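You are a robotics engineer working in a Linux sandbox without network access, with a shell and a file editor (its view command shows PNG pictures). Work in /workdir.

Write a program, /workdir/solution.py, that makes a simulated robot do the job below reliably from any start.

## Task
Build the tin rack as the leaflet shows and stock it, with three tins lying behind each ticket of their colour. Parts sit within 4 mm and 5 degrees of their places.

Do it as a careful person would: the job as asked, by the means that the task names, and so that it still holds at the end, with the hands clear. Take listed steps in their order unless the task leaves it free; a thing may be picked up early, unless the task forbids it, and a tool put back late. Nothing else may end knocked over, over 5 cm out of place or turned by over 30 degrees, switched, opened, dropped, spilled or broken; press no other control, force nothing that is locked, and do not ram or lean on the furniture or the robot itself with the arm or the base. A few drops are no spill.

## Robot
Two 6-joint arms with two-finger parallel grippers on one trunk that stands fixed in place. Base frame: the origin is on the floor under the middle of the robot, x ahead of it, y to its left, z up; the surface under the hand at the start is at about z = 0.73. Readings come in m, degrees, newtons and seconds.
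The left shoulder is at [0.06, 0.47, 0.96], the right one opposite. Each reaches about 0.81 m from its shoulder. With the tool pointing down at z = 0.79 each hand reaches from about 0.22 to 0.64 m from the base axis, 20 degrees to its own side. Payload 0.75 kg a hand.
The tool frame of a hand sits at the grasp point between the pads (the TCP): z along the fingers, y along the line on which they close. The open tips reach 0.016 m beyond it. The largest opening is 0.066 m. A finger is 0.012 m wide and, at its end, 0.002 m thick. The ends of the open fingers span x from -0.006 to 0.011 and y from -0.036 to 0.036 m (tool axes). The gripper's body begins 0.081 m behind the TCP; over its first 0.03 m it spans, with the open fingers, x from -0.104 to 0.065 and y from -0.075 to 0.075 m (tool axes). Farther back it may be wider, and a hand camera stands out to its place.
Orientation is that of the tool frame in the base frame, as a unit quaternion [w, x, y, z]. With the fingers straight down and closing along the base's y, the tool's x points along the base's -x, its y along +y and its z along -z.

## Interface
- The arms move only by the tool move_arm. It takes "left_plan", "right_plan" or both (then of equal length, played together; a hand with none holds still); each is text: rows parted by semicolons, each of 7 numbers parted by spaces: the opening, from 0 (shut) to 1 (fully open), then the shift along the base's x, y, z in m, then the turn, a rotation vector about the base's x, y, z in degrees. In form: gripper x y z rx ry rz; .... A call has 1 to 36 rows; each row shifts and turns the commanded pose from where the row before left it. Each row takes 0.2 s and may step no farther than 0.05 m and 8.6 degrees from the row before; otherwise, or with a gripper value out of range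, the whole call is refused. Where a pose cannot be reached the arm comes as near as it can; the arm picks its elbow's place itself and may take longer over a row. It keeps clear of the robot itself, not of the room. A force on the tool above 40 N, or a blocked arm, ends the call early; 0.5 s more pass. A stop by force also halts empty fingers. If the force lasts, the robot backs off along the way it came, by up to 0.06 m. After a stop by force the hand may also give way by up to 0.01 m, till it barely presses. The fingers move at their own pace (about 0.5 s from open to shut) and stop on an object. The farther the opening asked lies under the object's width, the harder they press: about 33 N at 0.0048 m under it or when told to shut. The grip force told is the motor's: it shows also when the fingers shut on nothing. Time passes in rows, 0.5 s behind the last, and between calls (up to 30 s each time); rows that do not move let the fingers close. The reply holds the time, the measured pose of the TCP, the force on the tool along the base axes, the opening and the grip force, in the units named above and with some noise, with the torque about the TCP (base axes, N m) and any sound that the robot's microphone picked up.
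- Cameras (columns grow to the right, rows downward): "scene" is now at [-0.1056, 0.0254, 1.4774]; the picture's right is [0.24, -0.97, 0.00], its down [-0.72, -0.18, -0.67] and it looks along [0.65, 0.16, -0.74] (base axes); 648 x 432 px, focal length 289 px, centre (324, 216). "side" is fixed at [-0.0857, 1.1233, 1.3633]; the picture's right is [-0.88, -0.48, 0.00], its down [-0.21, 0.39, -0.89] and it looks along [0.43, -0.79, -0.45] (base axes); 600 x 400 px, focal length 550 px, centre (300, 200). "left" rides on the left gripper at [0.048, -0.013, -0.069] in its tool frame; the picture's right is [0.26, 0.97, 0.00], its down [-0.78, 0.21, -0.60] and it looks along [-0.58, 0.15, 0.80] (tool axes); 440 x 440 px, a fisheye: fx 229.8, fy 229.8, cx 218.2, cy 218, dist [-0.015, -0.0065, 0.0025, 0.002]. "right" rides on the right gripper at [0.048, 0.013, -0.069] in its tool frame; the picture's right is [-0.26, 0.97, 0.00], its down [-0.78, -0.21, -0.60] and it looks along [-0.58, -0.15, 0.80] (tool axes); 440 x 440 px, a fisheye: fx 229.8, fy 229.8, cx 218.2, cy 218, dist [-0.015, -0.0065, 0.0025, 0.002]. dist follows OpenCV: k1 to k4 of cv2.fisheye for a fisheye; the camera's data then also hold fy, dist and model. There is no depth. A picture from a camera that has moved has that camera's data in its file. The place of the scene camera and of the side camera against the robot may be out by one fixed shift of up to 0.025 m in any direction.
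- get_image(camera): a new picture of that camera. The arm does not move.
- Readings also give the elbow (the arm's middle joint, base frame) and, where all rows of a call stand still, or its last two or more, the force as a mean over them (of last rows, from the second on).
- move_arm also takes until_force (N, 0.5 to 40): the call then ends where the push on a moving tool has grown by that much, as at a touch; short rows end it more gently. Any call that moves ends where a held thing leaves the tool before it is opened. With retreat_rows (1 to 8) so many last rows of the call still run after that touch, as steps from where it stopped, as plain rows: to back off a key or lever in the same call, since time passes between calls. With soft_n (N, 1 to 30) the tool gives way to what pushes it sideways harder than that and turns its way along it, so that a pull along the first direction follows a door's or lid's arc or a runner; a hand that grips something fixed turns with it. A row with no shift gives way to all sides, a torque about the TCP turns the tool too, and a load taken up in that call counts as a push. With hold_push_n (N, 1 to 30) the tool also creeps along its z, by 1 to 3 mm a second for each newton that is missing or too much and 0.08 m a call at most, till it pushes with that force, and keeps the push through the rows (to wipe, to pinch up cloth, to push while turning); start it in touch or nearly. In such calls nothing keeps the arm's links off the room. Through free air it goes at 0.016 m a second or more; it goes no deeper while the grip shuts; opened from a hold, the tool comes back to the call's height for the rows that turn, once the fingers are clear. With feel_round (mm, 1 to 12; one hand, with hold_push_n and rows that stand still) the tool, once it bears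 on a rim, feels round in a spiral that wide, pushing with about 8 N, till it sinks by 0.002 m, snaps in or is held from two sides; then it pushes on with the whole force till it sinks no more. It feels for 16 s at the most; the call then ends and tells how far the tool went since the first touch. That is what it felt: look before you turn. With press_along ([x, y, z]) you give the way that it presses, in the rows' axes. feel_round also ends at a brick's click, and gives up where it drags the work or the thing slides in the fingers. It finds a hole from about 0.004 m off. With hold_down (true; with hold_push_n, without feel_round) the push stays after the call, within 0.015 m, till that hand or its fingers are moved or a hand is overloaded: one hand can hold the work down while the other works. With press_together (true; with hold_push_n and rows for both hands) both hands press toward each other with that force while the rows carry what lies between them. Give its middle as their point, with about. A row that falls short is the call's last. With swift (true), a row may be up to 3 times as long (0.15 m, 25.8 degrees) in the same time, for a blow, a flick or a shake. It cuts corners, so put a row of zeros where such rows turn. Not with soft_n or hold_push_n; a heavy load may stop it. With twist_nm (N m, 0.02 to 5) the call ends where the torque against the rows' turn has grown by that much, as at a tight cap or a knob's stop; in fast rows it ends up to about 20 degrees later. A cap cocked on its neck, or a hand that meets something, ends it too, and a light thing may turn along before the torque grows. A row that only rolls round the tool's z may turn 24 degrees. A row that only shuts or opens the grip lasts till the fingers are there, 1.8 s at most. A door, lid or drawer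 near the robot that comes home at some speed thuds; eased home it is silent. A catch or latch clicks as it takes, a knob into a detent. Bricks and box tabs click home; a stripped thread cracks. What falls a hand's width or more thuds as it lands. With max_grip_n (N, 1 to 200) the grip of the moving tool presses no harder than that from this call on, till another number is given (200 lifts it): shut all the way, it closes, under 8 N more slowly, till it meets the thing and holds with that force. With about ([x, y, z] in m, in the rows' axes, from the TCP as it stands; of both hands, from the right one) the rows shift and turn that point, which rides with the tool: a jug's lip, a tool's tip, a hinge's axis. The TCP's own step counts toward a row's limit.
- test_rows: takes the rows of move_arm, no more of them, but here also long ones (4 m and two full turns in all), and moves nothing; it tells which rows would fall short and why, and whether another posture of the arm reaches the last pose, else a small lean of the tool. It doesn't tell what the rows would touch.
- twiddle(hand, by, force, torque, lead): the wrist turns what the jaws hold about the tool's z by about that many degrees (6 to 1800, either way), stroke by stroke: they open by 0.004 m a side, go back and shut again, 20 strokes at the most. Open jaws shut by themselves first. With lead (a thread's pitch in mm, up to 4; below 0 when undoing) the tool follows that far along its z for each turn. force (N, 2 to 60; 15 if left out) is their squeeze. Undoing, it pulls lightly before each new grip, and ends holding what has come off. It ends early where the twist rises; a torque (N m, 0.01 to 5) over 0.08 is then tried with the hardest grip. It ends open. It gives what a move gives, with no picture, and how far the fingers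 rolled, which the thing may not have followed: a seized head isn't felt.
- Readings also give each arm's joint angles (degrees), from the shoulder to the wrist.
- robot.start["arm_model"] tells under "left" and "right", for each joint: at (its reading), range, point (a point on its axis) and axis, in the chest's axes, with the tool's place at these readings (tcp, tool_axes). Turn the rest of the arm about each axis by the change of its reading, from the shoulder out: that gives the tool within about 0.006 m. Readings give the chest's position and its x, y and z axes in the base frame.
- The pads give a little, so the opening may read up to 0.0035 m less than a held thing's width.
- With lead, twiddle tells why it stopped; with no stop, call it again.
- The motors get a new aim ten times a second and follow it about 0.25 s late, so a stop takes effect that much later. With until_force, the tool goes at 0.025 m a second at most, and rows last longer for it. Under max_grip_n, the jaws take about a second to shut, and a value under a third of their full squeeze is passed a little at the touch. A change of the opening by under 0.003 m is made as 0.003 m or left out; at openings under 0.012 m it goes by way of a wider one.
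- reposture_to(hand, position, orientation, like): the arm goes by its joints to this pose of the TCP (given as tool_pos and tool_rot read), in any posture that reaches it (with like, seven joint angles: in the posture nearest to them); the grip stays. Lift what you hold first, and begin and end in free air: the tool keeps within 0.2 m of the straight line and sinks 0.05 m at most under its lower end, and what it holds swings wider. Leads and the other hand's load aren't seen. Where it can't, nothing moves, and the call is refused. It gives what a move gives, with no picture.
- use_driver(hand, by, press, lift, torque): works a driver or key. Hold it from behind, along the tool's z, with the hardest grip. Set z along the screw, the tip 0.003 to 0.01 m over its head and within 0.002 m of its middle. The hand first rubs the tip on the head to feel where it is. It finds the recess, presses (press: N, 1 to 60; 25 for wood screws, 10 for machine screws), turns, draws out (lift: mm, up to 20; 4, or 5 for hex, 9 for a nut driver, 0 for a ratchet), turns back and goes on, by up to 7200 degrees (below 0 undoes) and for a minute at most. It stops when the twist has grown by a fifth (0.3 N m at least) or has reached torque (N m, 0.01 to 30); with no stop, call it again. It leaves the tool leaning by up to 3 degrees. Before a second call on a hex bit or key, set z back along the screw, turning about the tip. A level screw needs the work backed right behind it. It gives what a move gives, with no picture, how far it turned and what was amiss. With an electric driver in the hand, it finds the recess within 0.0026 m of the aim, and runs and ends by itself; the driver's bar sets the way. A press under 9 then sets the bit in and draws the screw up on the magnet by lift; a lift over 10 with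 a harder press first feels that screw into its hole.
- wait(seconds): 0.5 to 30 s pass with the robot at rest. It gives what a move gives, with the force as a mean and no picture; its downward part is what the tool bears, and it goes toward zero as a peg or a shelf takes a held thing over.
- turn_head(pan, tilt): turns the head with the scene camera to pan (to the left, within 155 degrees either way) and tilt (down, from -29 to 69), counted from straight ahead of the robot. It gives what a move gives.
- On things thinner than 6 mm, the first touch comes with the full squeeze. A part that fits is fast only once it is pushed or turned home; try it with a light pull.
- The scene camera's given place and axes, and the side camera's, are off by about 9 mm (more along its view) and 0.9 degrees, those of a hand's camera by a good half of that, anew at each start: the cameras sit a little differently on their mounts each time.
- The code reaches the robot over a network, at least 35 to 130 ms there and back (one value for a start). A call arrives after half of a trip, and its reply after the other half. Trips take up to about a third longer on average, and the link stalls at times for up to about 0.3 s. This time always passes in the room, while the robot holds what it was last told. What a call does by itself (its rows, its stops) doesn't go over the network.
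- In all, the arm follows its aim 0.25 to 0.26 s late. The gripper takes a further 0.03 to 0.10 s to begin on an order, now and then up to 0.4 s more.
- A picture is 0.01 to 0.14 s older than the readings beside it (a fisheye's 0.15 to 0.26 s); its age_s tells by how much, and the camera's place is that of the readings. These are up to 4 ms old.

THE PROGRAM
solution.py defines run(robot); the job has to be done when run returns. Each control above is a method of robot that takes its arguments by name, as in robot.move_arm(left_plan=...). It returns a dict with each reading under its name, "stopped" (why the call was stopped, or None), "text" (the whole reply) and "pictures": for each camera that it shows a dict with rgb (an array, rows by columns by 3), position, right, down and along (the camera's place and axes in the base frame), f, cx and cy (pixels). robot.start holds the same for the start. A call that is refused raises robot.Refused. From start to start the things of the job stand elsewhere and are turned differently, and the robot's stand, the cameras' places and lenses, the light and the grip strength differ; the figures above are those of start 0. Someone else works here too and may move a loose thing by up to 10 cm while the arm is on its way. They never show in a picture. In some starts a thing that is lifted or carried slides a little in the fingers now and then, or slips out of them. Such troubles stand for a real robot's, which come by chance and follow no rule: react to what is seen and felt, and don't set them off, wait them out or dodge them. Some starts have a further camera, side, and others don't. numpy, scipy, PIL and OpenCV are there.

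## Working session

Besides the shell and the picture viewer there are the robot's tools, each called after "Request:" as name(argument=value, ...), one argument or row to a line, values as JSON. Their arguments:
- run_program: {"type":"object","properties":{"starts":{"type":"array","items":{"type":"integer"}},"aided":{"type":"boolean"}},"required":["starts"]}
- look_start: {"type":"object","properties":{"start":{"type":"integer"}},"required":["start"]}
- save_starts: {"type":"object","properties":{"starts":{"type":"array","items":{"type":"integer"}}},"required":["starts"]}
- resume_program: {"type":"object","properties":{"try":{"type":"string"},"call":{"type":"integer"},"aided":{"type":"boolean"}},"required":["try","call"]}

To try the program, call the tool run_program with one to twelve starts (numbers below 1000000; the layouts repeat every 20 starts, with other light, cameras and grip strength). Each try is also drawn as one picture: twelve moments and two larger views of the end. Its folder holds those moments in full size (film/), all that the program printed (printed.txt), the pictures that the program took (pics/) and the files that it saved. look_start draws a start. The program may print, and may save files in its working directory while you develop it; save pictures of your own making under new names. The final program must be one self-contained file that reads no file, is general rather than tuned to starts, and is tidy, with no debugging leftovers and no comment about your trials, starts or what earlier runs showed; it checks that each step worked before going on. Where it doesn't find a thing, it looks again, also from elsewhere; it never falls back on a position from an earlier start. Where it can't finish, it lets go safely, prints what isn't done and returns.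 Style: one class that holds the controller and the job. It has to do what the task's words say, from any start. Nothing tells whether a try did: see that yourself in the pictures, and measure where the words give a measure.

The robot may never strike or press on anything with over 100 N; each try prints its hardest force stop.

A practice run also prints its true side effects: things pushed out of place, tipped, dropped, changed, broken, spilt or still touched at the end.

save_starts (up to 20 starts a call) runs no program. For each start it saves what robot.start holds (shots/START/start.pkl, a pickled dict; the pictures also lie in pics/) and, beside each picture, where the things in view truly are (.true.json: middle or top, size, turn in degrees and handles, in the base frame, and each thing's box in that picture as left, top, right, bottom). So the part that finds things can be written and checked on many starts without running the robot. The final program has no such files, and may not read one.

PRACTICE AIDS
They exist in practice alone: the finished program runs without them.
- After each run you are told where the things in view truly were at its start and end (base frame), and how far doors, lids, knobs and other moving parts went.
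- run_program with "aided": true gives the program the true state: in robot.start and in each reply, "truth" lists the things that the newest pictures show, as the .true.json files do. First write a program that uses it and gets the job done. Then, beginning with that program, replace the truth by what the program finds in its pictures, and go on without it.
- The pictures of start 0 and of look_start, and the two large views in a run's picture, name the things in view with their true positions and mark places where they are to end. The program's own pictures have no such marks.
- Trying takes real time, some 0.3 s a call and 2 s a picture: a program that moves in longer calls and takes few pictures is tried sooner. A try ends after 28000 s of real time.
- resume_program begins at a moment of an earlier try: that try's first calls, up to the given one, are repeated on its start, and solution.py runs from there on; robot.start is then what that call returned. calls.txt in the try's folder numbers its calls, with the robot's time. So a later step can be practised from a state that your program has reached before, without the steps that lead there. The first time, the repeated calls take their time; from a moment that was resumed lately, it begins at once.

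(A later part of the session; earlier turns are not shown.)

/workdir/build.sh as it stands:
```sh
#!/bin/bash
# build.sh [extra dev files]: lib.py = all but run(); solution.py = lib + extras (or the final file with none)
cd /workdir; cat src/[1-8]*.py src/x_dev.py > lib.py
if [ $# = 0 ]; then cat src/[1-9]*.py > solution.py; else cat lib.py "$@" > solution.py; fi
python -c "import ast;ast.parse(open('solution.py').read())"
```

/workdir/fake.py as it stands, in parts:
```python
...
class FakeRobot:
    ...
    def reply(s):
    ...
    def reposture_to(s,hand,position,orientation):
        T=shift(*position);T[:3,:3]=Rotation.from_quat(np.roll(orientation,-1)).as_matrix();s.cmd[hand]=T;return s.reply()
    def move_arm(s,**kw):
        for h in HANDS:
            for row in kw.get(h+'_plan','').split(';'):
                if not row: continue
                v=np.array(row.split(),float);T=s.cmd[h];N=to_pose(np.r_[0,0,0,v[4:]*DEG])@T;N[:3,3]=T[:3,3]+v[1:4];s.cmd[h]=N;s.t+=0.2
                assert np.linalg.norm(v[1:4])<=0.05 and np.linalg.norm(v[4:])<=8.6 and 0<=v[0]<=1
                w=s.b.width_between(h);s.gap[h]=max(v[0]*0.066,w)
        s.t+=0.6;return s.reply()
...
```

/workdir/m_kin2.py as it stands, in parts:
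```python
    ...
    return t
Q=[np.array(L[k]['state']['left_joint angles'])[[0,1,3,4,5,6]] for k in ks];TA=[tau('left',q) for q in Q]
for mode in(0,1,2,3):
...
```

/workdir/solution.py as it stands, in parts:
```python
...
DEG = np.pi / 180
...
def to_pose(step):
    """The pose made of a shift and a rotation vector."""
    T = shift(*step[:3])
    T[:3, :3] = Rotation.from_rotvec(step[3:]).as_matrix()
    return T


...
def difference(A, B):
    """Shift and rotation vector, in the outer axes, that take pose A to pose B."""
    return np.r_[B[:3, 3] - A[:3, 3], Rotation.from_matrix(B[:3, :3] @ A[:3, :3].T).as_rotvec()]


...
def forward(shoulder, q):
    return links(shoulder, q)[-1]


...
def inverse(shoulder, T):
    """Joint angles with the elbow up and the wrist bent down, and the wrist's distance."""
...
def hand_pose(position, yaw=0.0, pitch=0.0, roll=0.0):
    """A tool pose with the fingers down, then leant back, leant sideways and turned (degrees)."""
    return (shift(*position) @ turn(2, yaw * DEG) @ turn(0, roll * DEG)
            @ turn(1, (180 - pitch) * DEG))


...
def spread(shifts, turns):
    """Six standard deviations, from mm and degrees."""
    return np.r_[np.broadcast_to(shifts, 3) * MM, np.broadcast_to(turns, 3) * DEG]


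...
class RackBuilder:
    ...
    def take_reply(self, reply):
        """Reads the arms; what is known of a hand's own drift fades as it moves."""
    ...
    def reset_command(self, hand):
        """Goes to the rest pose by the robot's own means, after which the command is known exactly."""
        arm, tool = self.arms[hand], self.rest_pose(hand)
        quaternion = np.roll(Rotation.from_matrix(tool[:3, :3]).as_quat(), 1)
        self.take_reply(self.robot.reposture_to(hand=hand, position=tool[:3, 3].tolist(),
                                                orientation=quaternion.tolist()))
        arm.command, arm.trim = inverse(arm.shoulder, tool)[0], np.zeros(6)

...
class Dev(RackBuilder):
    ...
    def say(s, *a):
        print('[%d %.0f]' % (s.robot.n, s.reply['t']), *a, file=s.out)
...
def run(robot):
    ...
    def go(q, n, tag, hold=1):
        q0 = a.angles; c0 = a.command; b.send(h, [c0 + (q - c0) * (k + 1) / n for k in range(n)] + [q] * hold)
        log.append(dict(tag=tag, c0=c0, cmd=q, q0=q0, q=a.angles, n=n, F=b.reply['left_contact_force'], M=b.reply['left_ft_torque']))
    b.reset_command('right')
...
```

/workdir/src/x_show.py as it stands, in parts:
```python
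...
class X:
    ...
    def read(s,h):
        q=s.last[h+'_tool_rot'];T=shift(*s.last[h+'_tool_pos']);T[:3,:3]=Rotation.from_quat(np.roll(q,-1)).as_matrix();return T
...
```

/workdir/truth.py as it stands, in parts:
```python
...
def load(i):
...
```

```bash
cd /workdir; head -c 2500 runs/008_start1/calls.txt; echo; cat > /tmp/a.py <<'E'
import pickle, numpy as np
np.set_printoptions(linewidth=200, suppress=True, precision=0)
L=pickle.load(open('runs/008_start1/log.pkl','rb'))
D=np.pi/180
for l in L:
    if l['tag'] in('off','home'): continue
    print('%-6s n%d'%(l['tag'],l['n']),'dcmd',(l['cmd']-l['c0'])/D*100,'dq',(l['q']-l['q0'])/D*100,'lag',(l['cmd']-l['q'])/D*100,'F',np.array(l['F']))
E
python3 /tmp/a.py
```

```text
1 3.0 s reposture_to
2 4.3 s reposture_to
3 5.5 s move_arm
4 13.3 s move_arm
5 21.1 s move_arm
6 28.9 s move_arm
7 36.7 s move_arm
8 44.5 s move_arm
9 45.5 s reposture_to
10 47.1 s move_arm
11 49.1 s move_arm
12 50.7 s move_arm
13 52.7 s move_arm
14 60.5 s move_arm
15 68.2 s move_arm
16 72.4 s move_arm
17 74.0 s move_arm
18 76.0 s move_arm
19 77.5 s move_arm
20 79.5 s move_arm
21 87.3 s move_arm
22 95.1 s move_arm
23 97.5 s move_arm
24 99.1 s move_arm
25 101.0 s move_arm
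26 102.6 s move_arm
27 104.6 s move_arm
28 112.4 s move_arm
29 120.2 s move_arm
30 124.3 s move_arm
31 125.9 s move_arm
32 127.9 s move_arm
33 129.5 s move_arm
34 131.5 s move_arm
35 139.3 s move_arm
36 147.1 s move_arm
37 150.6 s move_arm
38 151.6 s reposture_to
39 152.6 s move_arm
40 153.6 s move_arm
41 154.5 s move_arm
42 155.5 s move_arm
43 156.5 s move_arm
44 157.5 s move_arm
45 158.5 s move_arm
46 159.5 s move_arm
47 160.4 s move_arm
48 161.4 s move_arm
49 162.4 s move_arm
50 163.4 s move_arm
51 164.4 s move_arm
52 165.4 s move_arm
53 166.4 s move_arm
54 167.3 s move_arm
55 168.3 s move_arm
56 169.3 s move_arm
57 170.3 s move_arm
58 171.3 s move_arm
59 172.3 s move_arm
60 173.2 s move_arm
61 174.2 s move_arm
62 175.2 s move_arm
63 176.2 s move_arm
64 177.2 s move_arm
65 178.2 s move_arm
66 179.2 s move_arm
67 180.1 s move_arm
68 181.2 s move_arm
69 182.2 s move_arm
70 183.2 s move_arm
71 184.2 s move_arm
72 185.1 s move_arm
73 186.1 s move_arm
74 187.1 s move_arm
75 188.1 s move_arm
76 189.1 s move_arm
77 190.0 s move_arm
78 191.0 s move_arm
79 192.0 s move_arm
80 193.0 s move_arm
81 194.0 s move_arm
82 195.0 s move_arm
83 195.8 s reposture_to
84 196.9 s move_arm
85 198.1 s move_arm
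86 199.3 s move_arm
87 200.5 s move_arm
88 202.1 s move_arm
89 203.7 s move_arm
90 205.2 s move_arm
91 206.8 s move_arm
92 208.0 s move_arm
93 209.2 s move_arm
94 210.4 s move_arm
95 211.5 s move_arm
96 213.1 s move_arm
97 214.7 s move_arm
98 216.3 s move_arm
99 217.9 s move_arm
100 220.3 s move_arm
101 222.7 s move_arm
102 225.1 s move_arm
103 227.4 s move_arm

creep  n1 dcmd [10. 15. 10.  6.  6. 10.] dq [  2.  26. -17.   0.  -9. -20.] lag [  5. -61. -83.  14. -15. -11.] F [-8.  8.  0.]
creep  n1 dcmd [10. 15. 10.  6.  6. 10.] dq [  0.  -1.  -1.  16. -21.  -1.] lag [ 15. -46. -72.   4.  13.  -1.] F [-3.  3.  1.]
creep  n1 dcmd [10. 15. 10.  6.  6. 10.] dq [ 1. 39. -0.  3. 31.  0.] lag [ 23. -70. -61.   8. -12.   9.] F [-8.  8.  0.]
creep  n1 dcmd [10. 15. 10.  6.  6. 10.] dq [  2.   6.  -1.   3. -10.   0.] lag [ 32. -61. -50.  10.   4.  19.] F [-5.  6.  1.]
creep  n1 dcmd [10. 15. 10.  6.  6. 10.] dq [14. 34.  2.  6. -1. 11.] lag [ 28. -80. -42.  11.  11.  18.] F [ 3. -5.  2.]
creep  n1 dcmd [10. 15. 10.  6.  6. 10.] dq [ 6.  1.  9.  3. 10.  8.] lag [ 32. -66. -40.  13.   7.  19.] F [-4.  4.  1.]
creep  n1 dcmd [10. 15. 10.  6.  6. 10.] dq [ 8. 11.  1.  6.  1.  9.] lag [ 34. -61. -31.  13.  12.  20.] F [-2.  1.  2.]
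creep  n1 dcmd [10. 15. 10.  6.  6. 10.] dq [  4.  10.  23.   8. -15.   1.] lag [ 39. -56. -44.  11.  33.  29.] F [ 0. -2.  2.]
creep  n1 dcmd [10. 15. 10.  6.  6. 10.] dq [ 16.  -0.  36.   4. -17.  18.] lag [ 33. -41. -70.  13.  56.  21.] F [-2.  1.  2.]
creep  n1 dcmd [10. 15. 10.  6.  6. 10.] dq [ 4. 43. -7. 12. 69.  5.] lag [ 39. -69. -53.   7.  -7.  27.] F [-8.  7.  0.]
creep  n1 dcmd [10. 15. 10.  6.  6. 10.] dq [ 6. 15. -2. 11. 22. 12.] lag [ 44. -69. -41.   2. -24.  25.] F [-8.  7.  2.]
creep  n1 dcmd [10. 15. 10.  6.  6. 10.] dq [ 10.  -4.   8.  -5. -30.  13.] lag [ 44. -50. -39.  12.  12.  22.] F [ 1. -3.  3.]
creep  n1 dcmd [10. 15. 10.  6.  6. 10.] dq [21.  3.  1.  5. -1. 20.] lag [ 32. -39. -30.  13.  20.  12.] F [ 1. -1.  2.]
creep  n1 dcmd [10. 15. 10.  6.  6. 10.] dq [ 2. 26.  8. 35. 13.  2.] lag [ 40. -49. -28. -16.  13.  19.] F [ 1. -2.  2.]
creep  n1 dcmd [10. 15. 10.  6.  6. 10.] dq [ 13.  35.  -8. -20.  18.  29.] lag [ 37. -70. -11.  11.   0.  -0.] F [-4.  1.  2.]
creep  n1 dcmd [10. 15. 10.  6.  6. 10.] dq [ 13.  -3.  61.   1. -28.   0.] lag [ 35. -52. -61.  16.  34.  10.] F [-4.  2.  1.]
small  n1 dcmd [30. 40. 30. 20. 20. 30.] dq [24. 51. -2. 38. 47. 12.] lag [ 40. -63. -29.  -2.   7.  27.] F [-2.  0.  2.]
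small  n1 dcmd [30. 40. 30. 20. 20. 30.] dq [49. 40.  1.  4. 19. 49.] lag [ 21. -64.  -0.  14.   7.   8.] F [ 1. -2.  2.]
small  n1 dcmd [30. 40. 30. 20. 20. 30.] dq [16. 75. -1. 27. 68.  7.] lag [ 35. -99.  31.   7. -40.  32.] F [-2.  0.  2.]
small  n1 dcmd [30. 40. 30. 20. 20. 30.] dq [37. 33. 11. -0. 25. 32.] lag [ 28. -92.  50.  27. -45.  29.] F [-1.  1.  2.]
small  n1 dcmd [30. 40. 30. 20. 20. 30.] dq [ 35.  14.  83.  30. -11.  40.] lag [ 23. -66.  -3.  18. -15.  20.] F [ 1. -1.  2.]
small  n1 dcmd [30. 40. 30. 20. 20. 30.] dq [16. 67. -1. 23. 40. 21.] lag [ 37. -93.  29.  15. -34.  29.] F [-5.  4.  1.]
creep  n1 dcmd [-10. -15. -10.  -6.  -6. -10.] dq [ -2.   5.   9.  10. -31.   2.] lag [  29. -113.    9.   -1.   -9.   17.] F [ 4. -4.  1.]
creep  n1 dcmd [-10. -15. -10.  -6.  -6. -10.] dq [ 1.  4. -5.  0. 18.  0.] lag [  18. -132.    4.   -8.  -34.    6.] F [-4.  2.  0.]
creep  n1 dcmd [-10. -15. -10.  -6.  -6. -10.] dq [  2.  -2.   4. -13. -12.  -2.] lag [   6. -145.  -10.   -1.  -28.   -1.] F [ 1. -2. -1.]
creep  n1 dcmd [-10. -15. -10.  -6.  -6. -10.] dq [ -1.  -1.  -1.  -1. -11.  -0.] lag [  -3. -159.  -19.   -6.  -22.  -11.] F [ 3. -3. -0.]
creep  n1 dcmd [-10. -15. -10.  -6.  -6. -10.] dq [ 1.  4. -8. -6.  5.  1.] lag [ -14. -178.  -21.   -6.  -34.  -22.] F [-4.  3. -0.]
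creep  n1 dcmd [-10. -15. -10.  -6.  -6. -10.] dq [-1. -7.  1. -3. -1.  0.] lag [ -23. -185.  -32.   -9.  -39.  -32.] F [-2.  2. -2.]
creep  n1 dcmd [-10. -15. -10.  -6.  -6. -10.] dq [  2.   1. -49.  -8.  24.   2.] lag [ -34. -202.    7.   -7.  -69.  -43.] F [ 2. -2. -2.]
creep  n1 dcmd [-10. -15. -10.  -6.  -6. -10.] dq [-19.  -6.  37. -12. -74. -23.] lag [ -25. -210.  -39.   -0.   -2.  -30.] F [ 4. -4. -3.]
creep  n1 dcmd [-10. -15. -10.  -6.  -6. -10.] dq [ -1.  -9.  -6.  -7. -24.   0.] lag [ -35. -216.  -43.    1.   17.  -40.] F [ 11. -10.  -4.]
creep  n1 dcmd [-10. -15. -10.  -6.  -6. -10.] dq [-3. -2. -4.  0. 18. -7.] lag [ -42. -229.  -49.   -5.   -7.  -43.] F [ 4. -4. -4.]
creep  n1 dcmd [-10. -15. -10.  -6.  -6. -10.] dq [-19.  -9.  -2.  -1. -14.  -9.] lag [ -33. -235.  -57.  -11.    1.  -44.] F [ 3. -2. -4.]
creep  n1 dcmd [-10. -15. -10.  -6.  -6. -10.] dq [-16. -11.   1. -10.   1. -11.] lag [ -26. -239.  -67.   -7.   -6.  -42.] F [ 3. -2. -4.]
creep  n1 dcmd [-10. -15. -10.  -6.  -6. -10.] dq [ -4.  -3. -35.  -1.  20. -16.] lag [ -32. -252.  -42.  -12.  -32.  -37.] F [ 1.  1. -3.]
creep  n1 dcmd [-10. -15. -10.  -6.  -6. -10.] dq [ -5. -33. -36. -29. -25.  -6.] lag [ -37. -233.  -16.   11.  -12.  -41.] F [ 8. -7. -3.]
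creep  n1 dcmd [-10. -15. -10.  -6.  -6. -10.] dq [-3. -0. -6. -9. 25.  3.] lag [ -44. -248.  -20.   14.  -44.  -54.] F [ 2. -1. -3.]
creep  n1 dcmd [-10. -15. -10.  -6.  -6. -10.] dq [-18.  -5.  -2.   3.   0. -19.] lag [ -36. -258.  -28.    6.  -50.  -45.] F [ 0.  1. -4.]
small  n1 dcmd [-30. -40. -30. -20. -20. -30.] dq [-47. -63. -27.  -3. -42. -63.] lag [ -19. -236.  -30.  -11.  -28.  -12.] F [ 3. -3. -4.]
small  n1 dcmd [-30. -40. -30. -20. -20. -30.] dq [-21. -30. -11. -29. -18.  -8.] lag [ -28. -245.  -50.   -3.  -30.  -34.] F [ 1.  0. -4.]
small  n1 dcmd [-30. -40. -30. -20. -20. -30.] dq [-28. -61. -21. -20. -61. -21.] lag [ -30. -224.  -58.   -3.   12.  -42.] F [ 8. -6. -3.]
small  n1 dcmd [-30. -40. -30. -20. -20. -30.] dq [-39. -11. -19. -15.   1. -28.] lag [ -21. -254.  -70.   -8.   -9.  -44.] F [ 1.  1. -4.]
small  n1 dcmd [-30. -40. -30. -20. -20. -30.] dq [-18. -79. -57. -16. -37. -22.] lag [ -33. -215.  -43.  -12.    8.  -52.] F [ 10. -10.  -2.]
small  n1 dcmd [-30. -40. -30. -20. -20. -30.] dq [-28.  -8. -10. -41.  20. -31.] lag [ -34. -247.  -62.    9.  -32.  -51.] F [ 2. -2. -4.]
step1  n2 dcmd [-100. -150.  100. -100. -100. -100.] dq [-110. -143.   27.  -77.  -99. -109.] lag [ -24. -251.   12.  -13.  -31.  -42.] F [ 10. -10.  -2.]
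step1  n2 dcmd [-100. -150.  100. -100. -100. -100.] dq [-109. -138.   71.  -72.  -70. -109.] lag [ -15. -263.   40.  -42.  -62.  -32.] F [ 10. -10.  -2.]
step1  n2 dcmd [ 100.  150. -100.  100.  100.  100.] dq [73.  2. 31. 49. 28. 68.] lag [  12. -115.  -91.    9.   11.   -1.] F [-3.  2. -1.]
step1  n2 dcmd [ 100.  150. -100.  100.  100.  100.] dq [ 90.  72. -58.  89.  84.  78.] lag [  22.  -38. -133.   21.   27.   21.] F [-10.   9.   1.]
step1  n4 dcmd [-100. -150.  100. -100. -100. -100.] dq [-53.   1. -22. -59. -10. -48.] lag [ -26. -188.  -11.  -21.  -63.  -31.] F [-2.  2. -2.]
step1  n4 dcmd [-100. -150.  100. -100. -100. -100.] dq [ -85. -114.  120. -122. -173.  -67.] lag [ -41. -224.  -31.    1.   10.  -64.] F [ 11. -12.  -1.]
step1  n4 dcmd [ 100.  150. -100.  100.  100.  100.] dq [29. -3.  8. 75. 81. 29.] lag [  30.  -71. -139.   26.   29.    7.] F [-7.  7. -2.]
step1  n4 dcmd [ 100.  150. -100.  100.  100.  100.] dq [  95.  133. -136.  109.  112.   89.] lag [  36.  -55. -103.   18.   17.   18.] F [-10.  10.  -0.]
step3  n2 dcmd [-300. -450.  300. -300. -300. -300.] dq [-267. -255.  168. -288. -223. -260.] lag [   2. -250.   30.    6.  -60.  -22.] F [ 10. -12.  -1.]
step3  n2 dcmd [-300. -450.  300. -300. -300. -300.] dq [-313. -456.  310. -283. -339. -310.] lag [  15. -243.   19.  -10.  -21.  -12.] F [  8. -10.  -0.]
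step3  n2 dcmd [ 300.  450. -300.  300.  300.  300.] dq [ 297.  264. -184.  279.  273.  253.] lag [ 18. -57. -97.  11.   6.  35.] F [-9. 10. -0.]
step3  n2 dcmd [ 300.  450. -300.  300.  300.  300.] dq [ 328.  477. -354.  267.  338.  335.] lag [-10. -85. -43.  43. -32.  -0.] F [-10.  11.  -0.]
step3  n4 dcmd [-300. -450.  300. -300. -300. -300.] dq [-288. -328.  309. -258. -333. -250.] lag [ -22. -207.  -52.    1.    0.  -50.] F [ 11. -11.  -1.]
step3  n4 dcmd [-300. -450.  300. -300. -300. -300.] dq [-304. -448.  287. -272. -297. -319.] lag [ -18. -209.  -40.  -27.   -3.  -32.] F [ 8. -9. -1.]
step3  n4 dcmd [ 300.  450. -300.  300.  300.  300.] dq [ 260.  278. -231.  263.  297.  218.] lag [  22.  -37. -108.   10.    0.   51.] F [-10.   8.   0.]
step3  n4 dcmd [ 300.  450. -300.  300.  300.  300.] dq [ 298.  482. -340.  292.  341.  329.] lag [ 24. -69. -68.  19. -40.  22.] F [-7.  6.  1.]
step3  n8 dcmd [-300. -450.  300. -300. -300. -300.] dq [-236. -293.  250. -263. -335. -206.] lag [ -40. -226.  -18.  -18.   -5.  -72.] F [ 11. -12.  -1.]
step3  n8 dcmd [-300. -450.  300. -300. -300. -300.] dq [-306. -468.  315. -318. -301. -351.] lag [ -35. -208.  -33.    0.   -4.  -21.] F [ 10. -11.  -1.]
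step3  n8 dcmd [ 300.  450. -300.  300.  300.  300.] dq [ 230.  300. -222.  290.  267.  243.] lag [  35.  -58. -111.   10.   29.   36.] F [-8. 10. -0.]
step3  n8 dcmd [ 300.  450. -300.  300.  300.  300.] dq [ 309.  425. -268.  299.  282.  317.] lag [  26.  -33. -142.   11.   47.   19.] F [-10.  10.   0.]
```

```bash
cd /workdir; cat lg.sh; ./lg.sh 007_start1 185 290 230
```

```text
#!/bin/bash
# lg.sh RUN from to : compact log
awk -v a=$2 -v b=$3 '{n=substr($1,2)+0} n>=a && n<=b' runs/$1/dev.txt | sed -E 's/ +/ /g; s/\[ /[/g; s/ \]/]/g; s/ [0-9.]+s cam/ cam/; s/-0\. /0 /g; s/-0\.\]/0]/g; s/\. / /g; s/\.\]/]/g; s/(tin|partstray|tinstray)[0-9]*:[0-9]+\/[0-9.]+ ([a-z])/\2/g' | cut -c1-${4:-220}
[185 318] took gap 4.9 force 33 u14.1 y0.0 z51.9 p-0.0
[186 319] l touch [569 333 829] err [-0.5 0.3 -2.1] [0.1 0.3 0] F [0.4 -0.1 -4.4] gap 4.9 
[186 319] PLACE left divider 9 u14.1 y0.0 z51.9 p-0.0
[188 328] l move [460 76 849] err [-4 -4.5 1.6] [-0.7 0.2 -0.2] F [1 -1.2 1.5] gap 4.9 off [-4.8 -5.3 41.7][-0.8 0.3 -0.2]
[189 328] look left cam [0.4 0.2 -0.3][0 0 -0.1] base:56/0.91 divider9:62/0.95 divider 9[-0.7 0 0.4][-0.1 0.8 -0.5] off [-5.1 -5 41.7][-0.9 1 -0.9]
[190 331] r move [336 -44 975] err [-0.7 -1.2 0.4] [0.2 0 -0.2] F [3.5 7.3 -0.6] gap 66.0 
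[191 332] l move [466 83 827] err [2 2.1 1.3] [0 0 0.2] F [0.4 -1.1 2.6] gap 4.9 off [2.2 2 19.3][0 0 0.2]
[192 332] look right cam [-0.1 0.2 0.1][0 0.1 -0.1] base:231/0.78 divider9:70/0.91 divider 9[0.1 0 -0.1][0 -0.6 0] off [2.2 1.9 19.1][0 -0.7 0.2]
[193 332] look left cam [0.1 0.2 0.1][0 0 0] base:51/0.98 divider9:62/0.89 divider 9[0.1 0 -0.3][-0.1 -0.1 -0.1] off [2.4 2.2 18.5][0 -0.8 0.2]
[194 334] l touch [464 81 807] err [-0.2 0.3 4.2] [-0.3 0 0] F [-4.5 5.2 6.9] gap 4.9 off [-0.2 0 -0.8][-0.3 0 0]
[195 334] look right cam [0.1 0 0.1][0 0 0] base:213/0.82 divider9:43/0.93 divider 9[-0.6 0 -0.2][0 0.4 0] off [-1 0 -1][-0.3 0.4 0]
[196 334] look left cam [0 0 0.1][0 0 0] base:30/0.90 divider9:27/1.00 divider 9[0.1 0 -0.1][0 0 0] off [-0.9 -0.1 -1.4][-0.3 0.3 0.1]
[197 336] l touch [464 81 807] err [0 -0.1 0.4] [-0.1 0.1 0] F [-3.4 2.6 -0.3] gap 4.9 
[199 339] l move [464 83 859] err [-0.6 1.6 -2.4] [0.3 0.1 -0.1] F [0.4 -1 -4.4] gap 15.0 
[200 339] look right cam [0.1 0 0][0 0 0] base:212/0.77 divider9:77/0.87 divider 9[0 0 0.1][0 0.3 0.1] 
[201 339] look left cam [0.1 0.1 0.1][0 0 -0.1] base:71/0.86 divider9:24/1.00 divider 9[0.1 0.1 0][0 -0.1 0] 
[201 339] DONE divider 9 [-0.8 0 -1.4][-0.3 0.5 0.1] 29s
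[201 339] MARK bring divider 10 to y=-40
[201 339] TAKE left divider 10 u-5.0 y0.0 z47.7 p15.0f roll 0
[202 344] l move [606 367 855] err [0.1 -0.4 0.1] [-0.3 -0.3 -0.2] F [0.9 -0.8 2.4] gap 21.9 
[203 344] look left cam [0.8 -0.2 0.6][0 -0.1 0.2] divider10:95/0.93 divider 10[-0.1 0.4 0][0.1 0 0.1] 
[204 346] l move [607 362 801] err [1.1 0.4 0.6] [0 -0.2 0.2] F [-1.2 0.9 1.2] gap 21.9 
[205 347] took gap 4.9 force 34 u-5.2 y0.0 z47.8 p15.0f
[206 348] l touch [606 362 822] err [-0.3 0 -3.6] [0.1 0.6 -0.3] F [3.6 -0.8 -5.2] gap 4.9 
[206 348] PLACE left divider 10 u-5.2 y0.0 z47.8 p15.0f
[207 352] r move [362 -518 1023] err [2 1.9 2.8] [0.5 -0.1 0.3] F [6.6 0.2 1.5] gap 66.0 
[209 364] l move [442 -3 845] err [1.4 -0.7 3.2] [0.3 -0.8 -0.5] F [-7 9.9 1.3] gap 4.9 off [2.1 -1.4 43][0.2 -0.8 -0.6]
[210 364] look left cam [0 -0.3 0.7][0 -0.1 -0.1] divider10:54/0.96 divider 10[0.5 0.3 0.4][0.4 -0.4 -0.3] off [1.1 -1.4 43.3][0.6 -1.1 -1.1]
[211 369] r move [402 -140 890] err [-0.4 -1.2 -3.7] [-0.7 0.1 -0.1] F [0.2 -0.6 1.7] gap 66.0 
[212 370] l move [442 -1 820] err [1 0.6 -0.2] [0.1 -0.1 0.3] F [-0.2 0 1.9] gap 4.9 off [1.2 0.8 17.7][0.1 -0.1 0.3]
[213 370] look right cam [-0.2 0.8 -0.2][0 0 -0.1] base:147/0.86 divider10:99/0.76 divider 10[-1.6 0 -1.4][0 1 0] off [-0.5 0.8 16.3][0.1 0.9 0.4]
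[214 370] look left cam [-0.1 0.1 -0.7][0 0 0] divider10:56/1.00 divider 10[0.1 0 0.7][0 -0.2 -0.2] off [-1.8 1.1 15.6][0.2 0.8 0.2]
[215 372] l touch [445 -3 812] err [3.3 -1.6 14.5] [-0.6 -1.2 -0.2] F [-3.6 5.1 13.2] gap 4.9 off [4.4 -2.4 9.9][-0.6 -1.2 -0.2]
[216 377] l touch [446 -5 812] err [5.1 -3.4 14] [-1 -1 0.3] F [8 -10.4 5] gap 4.9 off [6 -4.6 9.4][-1 -1 0.3]
[217 377] look right cam [0 0.1 -0.1][0 0 0] base:143/0.86 divider10:77/0.75 divider 10[-1.4 0 0.3][0 1.2 0] off [4.4 -4.5 9.7][-1 0.2 0.3]
[218 377] look left cam [-0.1 -0.1 -0.2][0 0 -0.1] divider10:57/0.56 divider 10[0.1 0.2 0.3][0.2 0 0.1] off [2.9 -4.4 9.6][-0.9 0.3 0.4]
[219 379] l touch [441 0 827] err [-0.6 1.7 -4.9] [0.5 0.1 0.1] F [9.5 -14.3 -3.9] gap 4.9 off [-0.6 2.2 25][0.5 0.1 0.1]
[219 379] PLACE left divider 10 u-4.3 y0.0 z47.4 p16.5f
[220 380] l move [440 0 836] err [-1.1 1.5 -6.3] [0.5 0.3 0] F [0 -0.1 -5.5] gap 4.9 off [-1.3 2 33.6][0.5 0.3 0]
[221 380] look left cam [0.1 0.2 -0.2][0 0 0] divider10:56/1.00 divider 10[0.4 0 0][0 -0.3 0] off [-2.5 2.2 33.2][0.5 0.1 0]
[222 382] r move [403 -140 895] err [0.2 -1.7 0.6] [0.1 0.3 -0.4] F [-0.6 0.2 -2.8] gap 66.0 
[223 383] l move [440 -2 818] err [-1.1 -0.1 -2.3] [0.5 0.4 -0.2] F [-6.5 11.5 0.5] gap 4.9 off [-1.5 0.4 15.6][0.5 0.4 -0.2]
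[224 383] look right cam [0 0 0][0 0 0] base:142/0.83 divider10:105/0.70 divider 10[-1 0 0][0 0.3 0] off [-2.5 0.4 15.6][0.5 0.6 -0.2]
[225 383] look left cam [-0.1 0 -0.1][0 0 0] divider10:57/0.98 divider 10[0.1 0 0.1][0 -0.1 -0.1] off [-4.2 0.1 15.6][0.4 0.7 -0.2]
[226 385] l touch [445 -4 811] err [3 -3.1 14.4] [-1.2 -0.8 0.2] F [-3 2.1 10.2] gap 4.9 off [3.5 -4.4 9.7][-1.2 -0.7 0.2]
[227 390] l touch [445 -5 811] err [3.3 -3.3 14.3] [-1.4 -1.2 0.2] F [8.8 -10.5 2.1] gap 4.9 off [4.2 -4.9 9.7][-1.5 -1.1 0.3]
[228 390] look right cam [0 0 0][0 0 0] base:134/0.89 divider10:80/0.70 divider 10[-0.3 0 -0.1][0 1.2 0] base[0.1 0 0][0 0 0] off [3.8 -4.8 9.7][-1.5 0.1 0.2]
[229 390] look left cam [0 -0.1 0.1][0 0 0] divider10:58/0.98 divider 10[-0.1 0.1 0][0 0 0.1] off [2 -5.1 9.5][-1.5 0.3 0.3]
[230 392] l touch [442 -1 835] err [1.2 0.7 3] [-0.4 -0.3 0.2] F [5.5 -6.8 -4.2] gap 4.9 off [1.5 0.3 33.1][-0.4 -0.2 0.2]
[230 392] PLACE left divider 10 u-4.3 y0.0 z47.3 p17.7f
[231 393] l move [441 1 837] err [-0.3 2.1 -4.7] [0.2 0.3 0.1] F [1.5 -1.7 -3.6] gap 4.9 off [-0.5 2.3 35.3][0.2 0.3 0.1]
[232 393] look left cam [0.1 0 0.1][0 0 0] divider10:58/0.97 divider 10[0.5 0 0.1][0 -0.3 0] off [-1.4 2.4 35.1][0.2 0 0.2]
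[233 395] r move [404 -138 894] err [1.3 0.2 0.2] [0.3 -0.1 0] F [0.2 0 0.8] gap 66.0 
[234 396] l move [442 -2 826] err [0.7 -0.4 6] [-0.4 -0.3 0.2] F [0.9 -1.7 2.3] gap 4.9 off [1 -0.9 24.1][-0.5 -0.3 0.2]
[235 396] look right cam [0 0 0][0 0 0] base:143/0.92 divider10:103/0.70 divider 10[-0.8 0 -0.1][0 0.5 0] off [0.1 -1 24][-0.4 0.2 0.2]
[236 396] look left cam [0.1 0 -0.2][0 0 0] divider10:57/0.98 divider 10[-0.1 0 0.2][0 0 -0.1] off [-1.6 -1 23.7][-0.5 0.3 0.2]
[237 398] l touch [445 -4 811] err [3.5 -3 14.5] [-1.1 -0.9 -0.1] F [0 -1.5 11.8] gap 4.9 off [4.2 -4.3 9.9][-1.1 -0.8 -0.1]
[238 403] l touch [447 -6 811] err [5.2 -4.3 14.5] [-1.4 -1.3 0] F [7.7 -9.9 4.5] gap 4.9 off [6.2 -6.1 10][-1.5 -1.2 0]
[239 403] look right cam [0 0.1 0][0 0 0] base:137/0.89 divider10:79/0.66 divider 10[-1 0 -0.2][0 1.4 0] off [5 -6.1 9.7][-1.5 0.3 0]
[240 403] look left cam [-0.1 0 0.1][0 0 0] divider10:59/0.95 divider 10[0.1 0.1 0][0.1 0 0] off [3.2 -6.2 9.3][-1.4 0.4 0]
[241 405] l touch [443 -1 831] err [1.9 0.4 -0.6] [-0.2 -0.1 0.2] F [8.2 -11.7 -3.7] gap 4.9 off [2 0.1 29.5][-0.2 0 0.2]
[241 405] PLACE left divider 10 u-4.3 y0.0 z47.3 p19.3f
[242 406] l move [443 0 839] err [2.1 0.9 -2.7] [0.3 0.1 0.4] F [1.1 -0.8 -4.9] gap 4.9 off [2.1 1.1 37.3][0.3 0.1 0.4]
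[243 406] look left cam [0.1 0.2 -0.1][-0.1 0 -0.1] divider10:58/0.98 divider 10[0.3 -0.1 0.1][-0.1 -0.4 -0.1] off [0.9 1.1 37.1][0.2 -0.2 0.3]
[244 408] r move [403 -139 895] err [0.4 -0.5 0.6] [0.1 0 -0.2] F [0.3 0.8 -1.7] gap 66.0 
[245 409] l move [443 -3 825] err [1.7 -1.3 5.2] [-0.5 -0.3 -0.2] F [1.8 -0.8 2.5] gap 4.9 off [1.9 -2 23.3][-0.5 -0.3 -0.2]
[246 409] look right cam [0 -0.1 0][0 0 0] base:143/0.90 divider10:103/0.73 divider 10[0.8 0 0.1][0 0.4 0] off [2.7 -2 23.5][-0.6 0.1 -0.1]
[247 409] look left cam [-0.1 -0.1 -0.1][0 0 0] divider10:57/0.96 divider 10[0 0 0.1][0 -0.1 -0.1] off [1.1 -2.2 23.1][-0.6 0.1 -0.2]
[248 411] l touch [444 -3 811] err [4 -1.7 14.5] [-0.8 -1.1 -0.1] F [0.1 0.2 12.3] gap 4.9 off [4.9 -2.8 9.9][-0.8 -1 -0.1]
[249 416] l touch [445 -5 811] err [4.8 -3.6 14.5] [-1 -1.1 -0.1] F [4.6 -6.4 3.9] gap 4.9 off [5.7 -4.9 9.9][-1 -1.1 -0.1]
[250 416] look right cam [0 0 0][0 0 0] base:136/0.90 divider10:80/0.65 divider 10[-1.5 0 0.1][0 1.2 0] off [4.1 -4.7 10][-1.1 0.1 0]
[251 416] look left cam [0 -0.1 0.2][0 0 0] divider10:59/0.83 divider 10[-0.1 0.2 0][0.2 0 0.1] off [2.2 -4.7 9.7][-0.9 0.3 0.1]
[252 417] l touch [439 1 827] err [-1.2 2.3 -3.8] [0.4 0.4 0.3] F [7.5 -9.3 -4.4] gap 4.9 off [-1.5 2.8 26][0.4 0.4 0.3]
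[252 417] PLACE left divider 10 u-4.8 y0.0 z46.7 p20.4f
[253 419] l move [440 0 839] err [-0.8 1.4 -1.7] [0 0.2 0] F [2.9 -3.9 -5.6] gap 4.9 off [-0.9 1.4 38.2][0 0.2 0]
[254 419] look left cam [-0.1 0.1 -0.5][0 0.1 0] divider10:59/1.00 divider 10[0.4 0 0.1][0 -0.2 0] off [-2.2 1.6 37.8][0 0.1 0]
[255 420] r move [404 -139 894] err [1.2 -0.8 -0.2] [-0.2 0.1 -0.3] F [0.9 0.4 2.6] gap 66.0 
[256 422] l move [441 -3 822] err [0.1 -1.4 3.2] [-0.5 -0.2 0.1] F [0.7 -1.5 1.4] gap 4.9 off [0.2 -1.9 21.3][-0.6 -0.1 0.1]
[257 422] look right cam [0.5 -0.3 0.3][-0.1 0 -0.3] base:145/0.92 divider10:105/0.74 divider 10[-0.7 0 -0.2][0 0.4 0] off [-0.5 -1.8 21.1][-0.6 0.3 0.1]
[258 422] look left cam [0.1 -0.1 0.1][0 0 0] divider10:59/0.98 divider 10[-0.2 -0.1 -0.1][0 0 -0.1] off [-2 -1.9 20.7][-0.6 0.4 0.1]
[259 424] l touch [444 -4 811] err [3.3 -2.6 14.6] [-0.7 -0.9 -0.2] F [-2.7 1.3 12.2] gap 4.9 off [4 -3.6 9.9][-0.8 -0.8 -0.2]
[260 428] l touch [445 -5 811] err [4.4 -3.1 14.5] [-1.1 -1.2 -0.2] F [7.2 -8.8 4.5] gap 4.9 off [5.3 -4.5 9.9][-1.2 -1.2 -0.2]
[261 428] look right cam [-0.1 0.6 -0.2][0.1 0 0.1] base:137/0.91 divider10:79/0.73 divider 10[-0.1 0 -0.1][0 1.4 0] base[1.3 -0.4 0][0 0 -0.2] off [4.1 -4.1 9.8][-1.2 0.2 0]
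[262 428] look left cam [0.4 -0.3 0.2][0 -0.1 -0.1] divider10:60/0.95 divider 10[-0.8 0.1 0][0.1 0 0.1] base[-0.4 0.1 0][0 0 0] off [2.5 -4.4 9.4][-1.1 0.3 -0.1]
[263 430] l touch [441 1 829] err [-0.7 2.5 -2] [0.4 0.3 0] F [2.2 -3.5 -4.1] gap 4.9 off [-0.9 2.9 27.9][0.4 0.3 0]
[263 430] PLACE left divider 10 u-4.6 y0.0 z46.8 p21.9f
[264 431] l move [440 0 837] err [-0.9 2 -3.9] [0.2 0.4 0.1] F [-0.7 0.6 -5.2] gap 4.9 off [-1.2 2.3 35.9][0.2 0.4 0.1]
[265 431] look left cam [0.1 0 -0.1][0 0 -0.1] divider10:59/0.98 divider 10[0.2 -0.1 0.1][-0.1 -0.2 0] off [-2.1 2.2 35.5][0.2 0.3 0]
[266 433] r move [403 -138 895] err [-0.5 0.2 0.7] [0 -0.1 0.2] F [0.1 0 -3.9] gap 66.0 
[267 434] l move [440 0 816] err [-0.8 2.1 -3] [0.4 0.3 0.2] F [-6.2 9.8 1.4] gap 4.9 off [-1 2.5 14.9][0.4 0.2 0.2]
[268 434] look right cam [-0.1 0.1 -0.2][0 0 0] base:143/0.85 divider10:106/0.69 divider 10[-0.8 0 0.2][0 0.1 0] off [-1.8 2.4 15.1][0.4 0.3 0.2]
[269 434] look left cam [-0.1 0.1 -0.1][0 0 0] divider10:60/0.95 divider 10[0 -0.1 0.1][-0.1 0 0] off [-3 2.4 14.7][0.2 0.3 0.1]
[270 437] l touch [445 -4 810] err [2.6 -2.9 14.6] [-0.7 -0.8 -0.5] F [-5.3 5.5 11.2] gap 4.9 off [3.2 -3.8 9.9][-0.7 -0.8 -0.5]
[271 441] l touch [447 -6 810] err [4.7 -4.5 14.6] [-1.3 -1.5 -0.2] F [4.6 -6.7 3.1] gap 4.9 off [5.8 -6 10.1][-1.3 -1.4 -0.2]
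[272 441] look right cam [0 0 0][0 0 0] base:134/0.90 divider10:81/0.70 divider 10[-0.7 0 -0.5][0 1.5 0] off [5.1 -5.6 9.6][-1.3 0.1 -0.2]
[273 441] look left cam [-0.1 -0.3 0][0 0 0] divider10:61/0.97 divider 10[0 0.1 0.2][0.1 0 0.1] off [3.5 -5.9 9.3][-1.3 0.3 -0.1]
[274 443] l touch [441 -1 829] err [-0.4 1.2 -1.5] [0.2 0.3 0.3] F [5.3 -6.8 -5] gap 4.9 off [-0.5 1.5 28.5][0.2 0.3 0.3]
[274 443] PLACE left divider 10 u-4.4 y0.0 z46.7 p23.2f
[275 444] l move [442 -1 839] err [0.6 0.7 -1.4] [0.2 -0.1 0.2] F [1.7 -2.5 -5.4] gap 4.9 off [0.7 0.9 38.6][0.2 -0.1 0.2]
[276 444] look left cam [0.3 0.3 -0.2][0.1 0 0.1] divider10:61/0.98 divider 10[0.5 0 0.1][0 -0.3 0] off [-0.3 0.9 38.3][0.1 -0.3 0.2]
[277 446] r move [404 -138 894] err [0.4 0.4 -0.5] [-0.1 0.1 -0.1] F [0.3 0 2.6] gap 66.0 
[278 447] l move [442 -4 823] err [0.8 -2.3 4.9] [-0.4 -0.2 -0.1] F [0.2 0.7 2.3] gap 4.9 off [0.8 -2.8 23][-0.4 -0.1 -0.1]
[279 447] look right cam [0 0 -0.2][0 0 0] base:145/0.90 divider10:101/0.70 divider 10[-0.3 0 0][0 0.6 0] off [0.5 -2.8 23][-0.4 0.5 -0.1]
[280 447] look left cam [0 -0.3 -0.1][0 0 -0.1] divider10:61/0.98 divider 10[-0.1 0 0.2][0 -0.1 -0.1] off [-1.2 -3.2 22.6][-0.5 0.5 -0.2]
[281 450] l touch [445 -4 810] err [4.2 -2.3 14.7] [-0.8 -1.1 -0.1] F [-0.7 0.4 11.3] gap 4.9 off [5 -3.3 10.1][-0.8 -1.1 -0.1]
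[282 454] l touch [446 -4 810] err [4.8 -2.8 14.3] [-1.1 -1.3 -0.3] F [0.7 2 2.3] gap 4.9 off [5.8 -4.1 9.8][-1.1 -1.2 -0.3]
[283 454] look right cam [0 0.2 0][0 0 0] base:138/0.91 divider10:79/0.68 divider 10[-1 0 0.2][0 1.4 0] base[0 0 0][0 0 0.1] off [4.8 -4.2 9.9][-1.1 0.1 -0.3]
[284 454] look left cam [0.1 0.1 0.2][0 0 0] divider10:61/0.95 off [3 -3.9 9.4][-1.1 0.3 -0.3]
[285 456] l touch [442 -2 831] err [1 -0.7 0.7] [-0.2 -0.2 0] F [6.7 -9.2 -4.5] gap 4.9 off [1.1 -1 30.7][-0.2 -0.2 0]
[285 456] NOT DONE divider 10 [1.1 -1 30.7][-0.2 -0.2 0] 116s
[285 456] GAVE UP the divider would not go into its place
[286 456] look left cam [0 0 -0.2][0 0 0] 
[287 456] look right cam [0 0 0][0 0 0] base:145/0.91 
[288 456] look scene cam [0.9 0.6 0.4][0 0 0] base:72/0.94 base[-0.3 0 0][0 0 0.1] 
[288 456] MARK end
```

```bash
cd /workdir; cat > src/x_drift.py <<'E'


def run(robot):
    b = Dev(robot); h = 'left'; a = b.arms[h]; log = []; S = SimpleNamespace(aim=None)
    def note(tag, q0, c0):
        log.append(dict(tag=tag, c0=c0, cmd=a.command, q0=q0, q=a.angles, n=1, F=b.reply['left_contact_force'], raw=b.reply['left_joint angles'], t=b.reply['t']))
    def sync(T, tag='sync'):
        q0, c0 = a.angles, a.command
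        quaternion = np.roll(Rotation.from_matrix(T[:3, :3]).as_quat(), 1)
        b.take_reply(robot.reposture_to(hand=h, position=T[:3, 3].tolist(), orientation=quaternion.tolist())); a.command = inverse(a.shoulder, T)[0]
        S.aim = T; note(tag, q0, c0)
    def send(commands, tag):
        q0, c0 = a.angles, a.command; rows = []
        for goal in forward(a.shoulder, np.array(commands)):
            step = difference(S.aim, goal) / spread(1000, 1)
            count = int(max(np.linalg.norm(step[:3]) / 0.049, np.linalg.norm(step[3:]) / 8.5)) + 1
            for k in range(count, 0, -1):
                step = difference(S.aim, goal) / spread(1000, 1) / k
                step = np.r_[step[:3].round(4), step[3:].round(2)]
                rows.append('1 %.4f %.4f %.4f %.2f %.2f %.2f' % tuple(step))
                step = step * spread(1000, 1); T = to_pose(step) @ S.aim; T[:3, 3] = S.aim[:3, 3] + step[:3]; S.aim = T
        a.command = commands[-1]
        for first in range(0, len(rows), 36):
            b.take_reply(robot.move_arm(left_plan=';'.join(rows[first:first + 36])))
            extra = [l for l in b.reply['text'].split('\n') if l.split(':')[0] not in b.reply and l.strip()]
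            if extra or b.reply['stopped']: b.say(tag, b.reply['stopped'], extra)
        note(tag, q0, c0)
    def go(q, n, tag, hold=1):
        c0 = a.command; send([c0 + (q - c0) * (k + 1) / n for k in range(n)] + [q] * hold, tag)
    b.reset_command('right')
    E = np.eye(6) * DEG
    for T in (hand_pose((0.45, 0.06, 0.86), 0), hand_pose((0.42, 0.25, 0.86), 0)):
        sync(T); Q = a.command
        for k in range(6): go(Q, 1, 'still')
        for k in range(3): sync(T, 'resync')
        for sign in (1, -1):
            for k in range(8): go(a.command + sign * 0.1 * E[4], 1, 'q5')
        for sign in (1, -1):
            for k in range(8): sync(forward(a.shoulder, a.command + sign * 0.1 * E[4]), 'q5 rep')
        for sign in (1, -1):
            for k in range(6): go(a.command + sign * 0.1 * E[3], 1, 'q4')
    sync(T); rng = np.random.default_rng(0); off = np.array([4, -8, 8, 6, 6, 8]) * DEG
    T = hand_pose((0.45, 0.06, 0.86), 0); sync(T); Q = a.command
    for k in range(8):
        go(Q + off, 4, 'off'); go(Q, 6, 'home')
        if k % 2:
            path = [Q + np.array([10, -25, 25, 0, 0, 0]) * DEG + rng.uniform(-1, 1, 6) * np.array([10, 8, 10, 25, 15, 50]) * DEG for _ in range(8)]
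            send([p + (q - p) * (i + 1) / 9 for p, q in zip([Q] + path, path + [Q + off]) for i in range(9)], 'tour')
    go(Q, 6, 'home'); sync(T)
    for k in range(3): go(Q + off, 4, 'off'); go(Q, 6, 'home')
    pickle.dump(log, open('log.pkl', 'wb'))
E
./build.sh src/x_drift.py; python3 -c "import ast;ast.parse(open('solution.py').read())"
```

```text
(no output)
```

Request:
run_program(
  starts=[1],
)

```text
start 1: the program ran to its end; ended at 225 s after 147 calls; force stops 0; side effects: none; picture: runs/009_start1/film.png
truly, at the start (base frame, m): tin rack base middle [0.437, 0.041, 0.738], turned -86.0 degrees; ramp middle [0.31, 0.367, 0.763], turned 180.0 degrees; tomato ticket middle [0.388, 0.227, 0.752], turned 0.0 degrees; small tomato puree tin middle [0.386, -0.292, 0.761], turned -92.0 degrees; small tomato puree tin middle [0.306, -0.199, 0.761], turned -92.0 degrees; small tomato puree tin middle [0.467, -0.385, 0.761], turned -92.0 degrees; ramp middle [0.388, 0.367, 0.763], turned 180.0 degrees; peas ticket middle [0.466, 0.227, 0.752], turned 0.0 degrees; small garden pea tin middle [0.299, -0.379, 0.761], turned -92.0 degrees; small garden pea tin middle [0.474, -0.205, 0.761], turned -92.0 degrees; small garden pea tin middle [0.39, -0.202, 0.761], turned -92.0 degrees; ramp middle [0.466, 0.367, 0.763], turned 180.0 degrees; milk ticket middle [0.31, 0.227, 0.752], turned 0.0 degrees; small milk tin middle [0.47, -0.295, 0.761], turned -92.0 degrees; small milk tin middle [0.383, -0.382, 0.761], turned -92.0 degrees; small milk tin middle [0.302, -0.289, 0.761], turned -92.0 degrees
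truly, at the end (base frame, m): tin rack base middle [0.437, 0.041, 0.738], turned -86.0 degrees; ramp middle [0.31, 0.367, 0.763], turned 180.0 degrees; tomato ticket middle [0.388, 0.227, 0.752], turned 0.0 degrees; small tomato puree tin middle [0.386, -0.292, 0.761], turned -92.0 degrees; small tomato puree tin middle [0.306, -0.199, 0.761], turned -92.0 degrees; small tomato puree tin middle [0.467, -0.385, 0.761], turned -92.0 degrees; ramp middle [0.388, 0.367, 0.763], turned 180.0 degrees; peas ticket middle [0.466, 0.227, 0.752], turned 0.0 degrees; small garden pea tin middle [0.299, -0.379, 0.761], turned -92.0 degrees; small garden pea tin middle [0.474, -0.205, 0.761], turned -92.0 degrees; small garden pea tin middle [0.39, -0.202, 0.761], turned -92.0 degrees; ramp middle [0.466, 0.367, 0.763], turned 180.0 degrees; milk ticket middle [0.31, 0.227, 0.752], turned 0.0 degrees; small milk tin middle [0.47, -0.295, 0.761], turned -92.0 degrees; small milk tin middle [0.383, -0.382, 0.761], turned -92.0 degrees; small milk tin middle [0.302, -0.289, 0.761], turned -92.0 degrees
```

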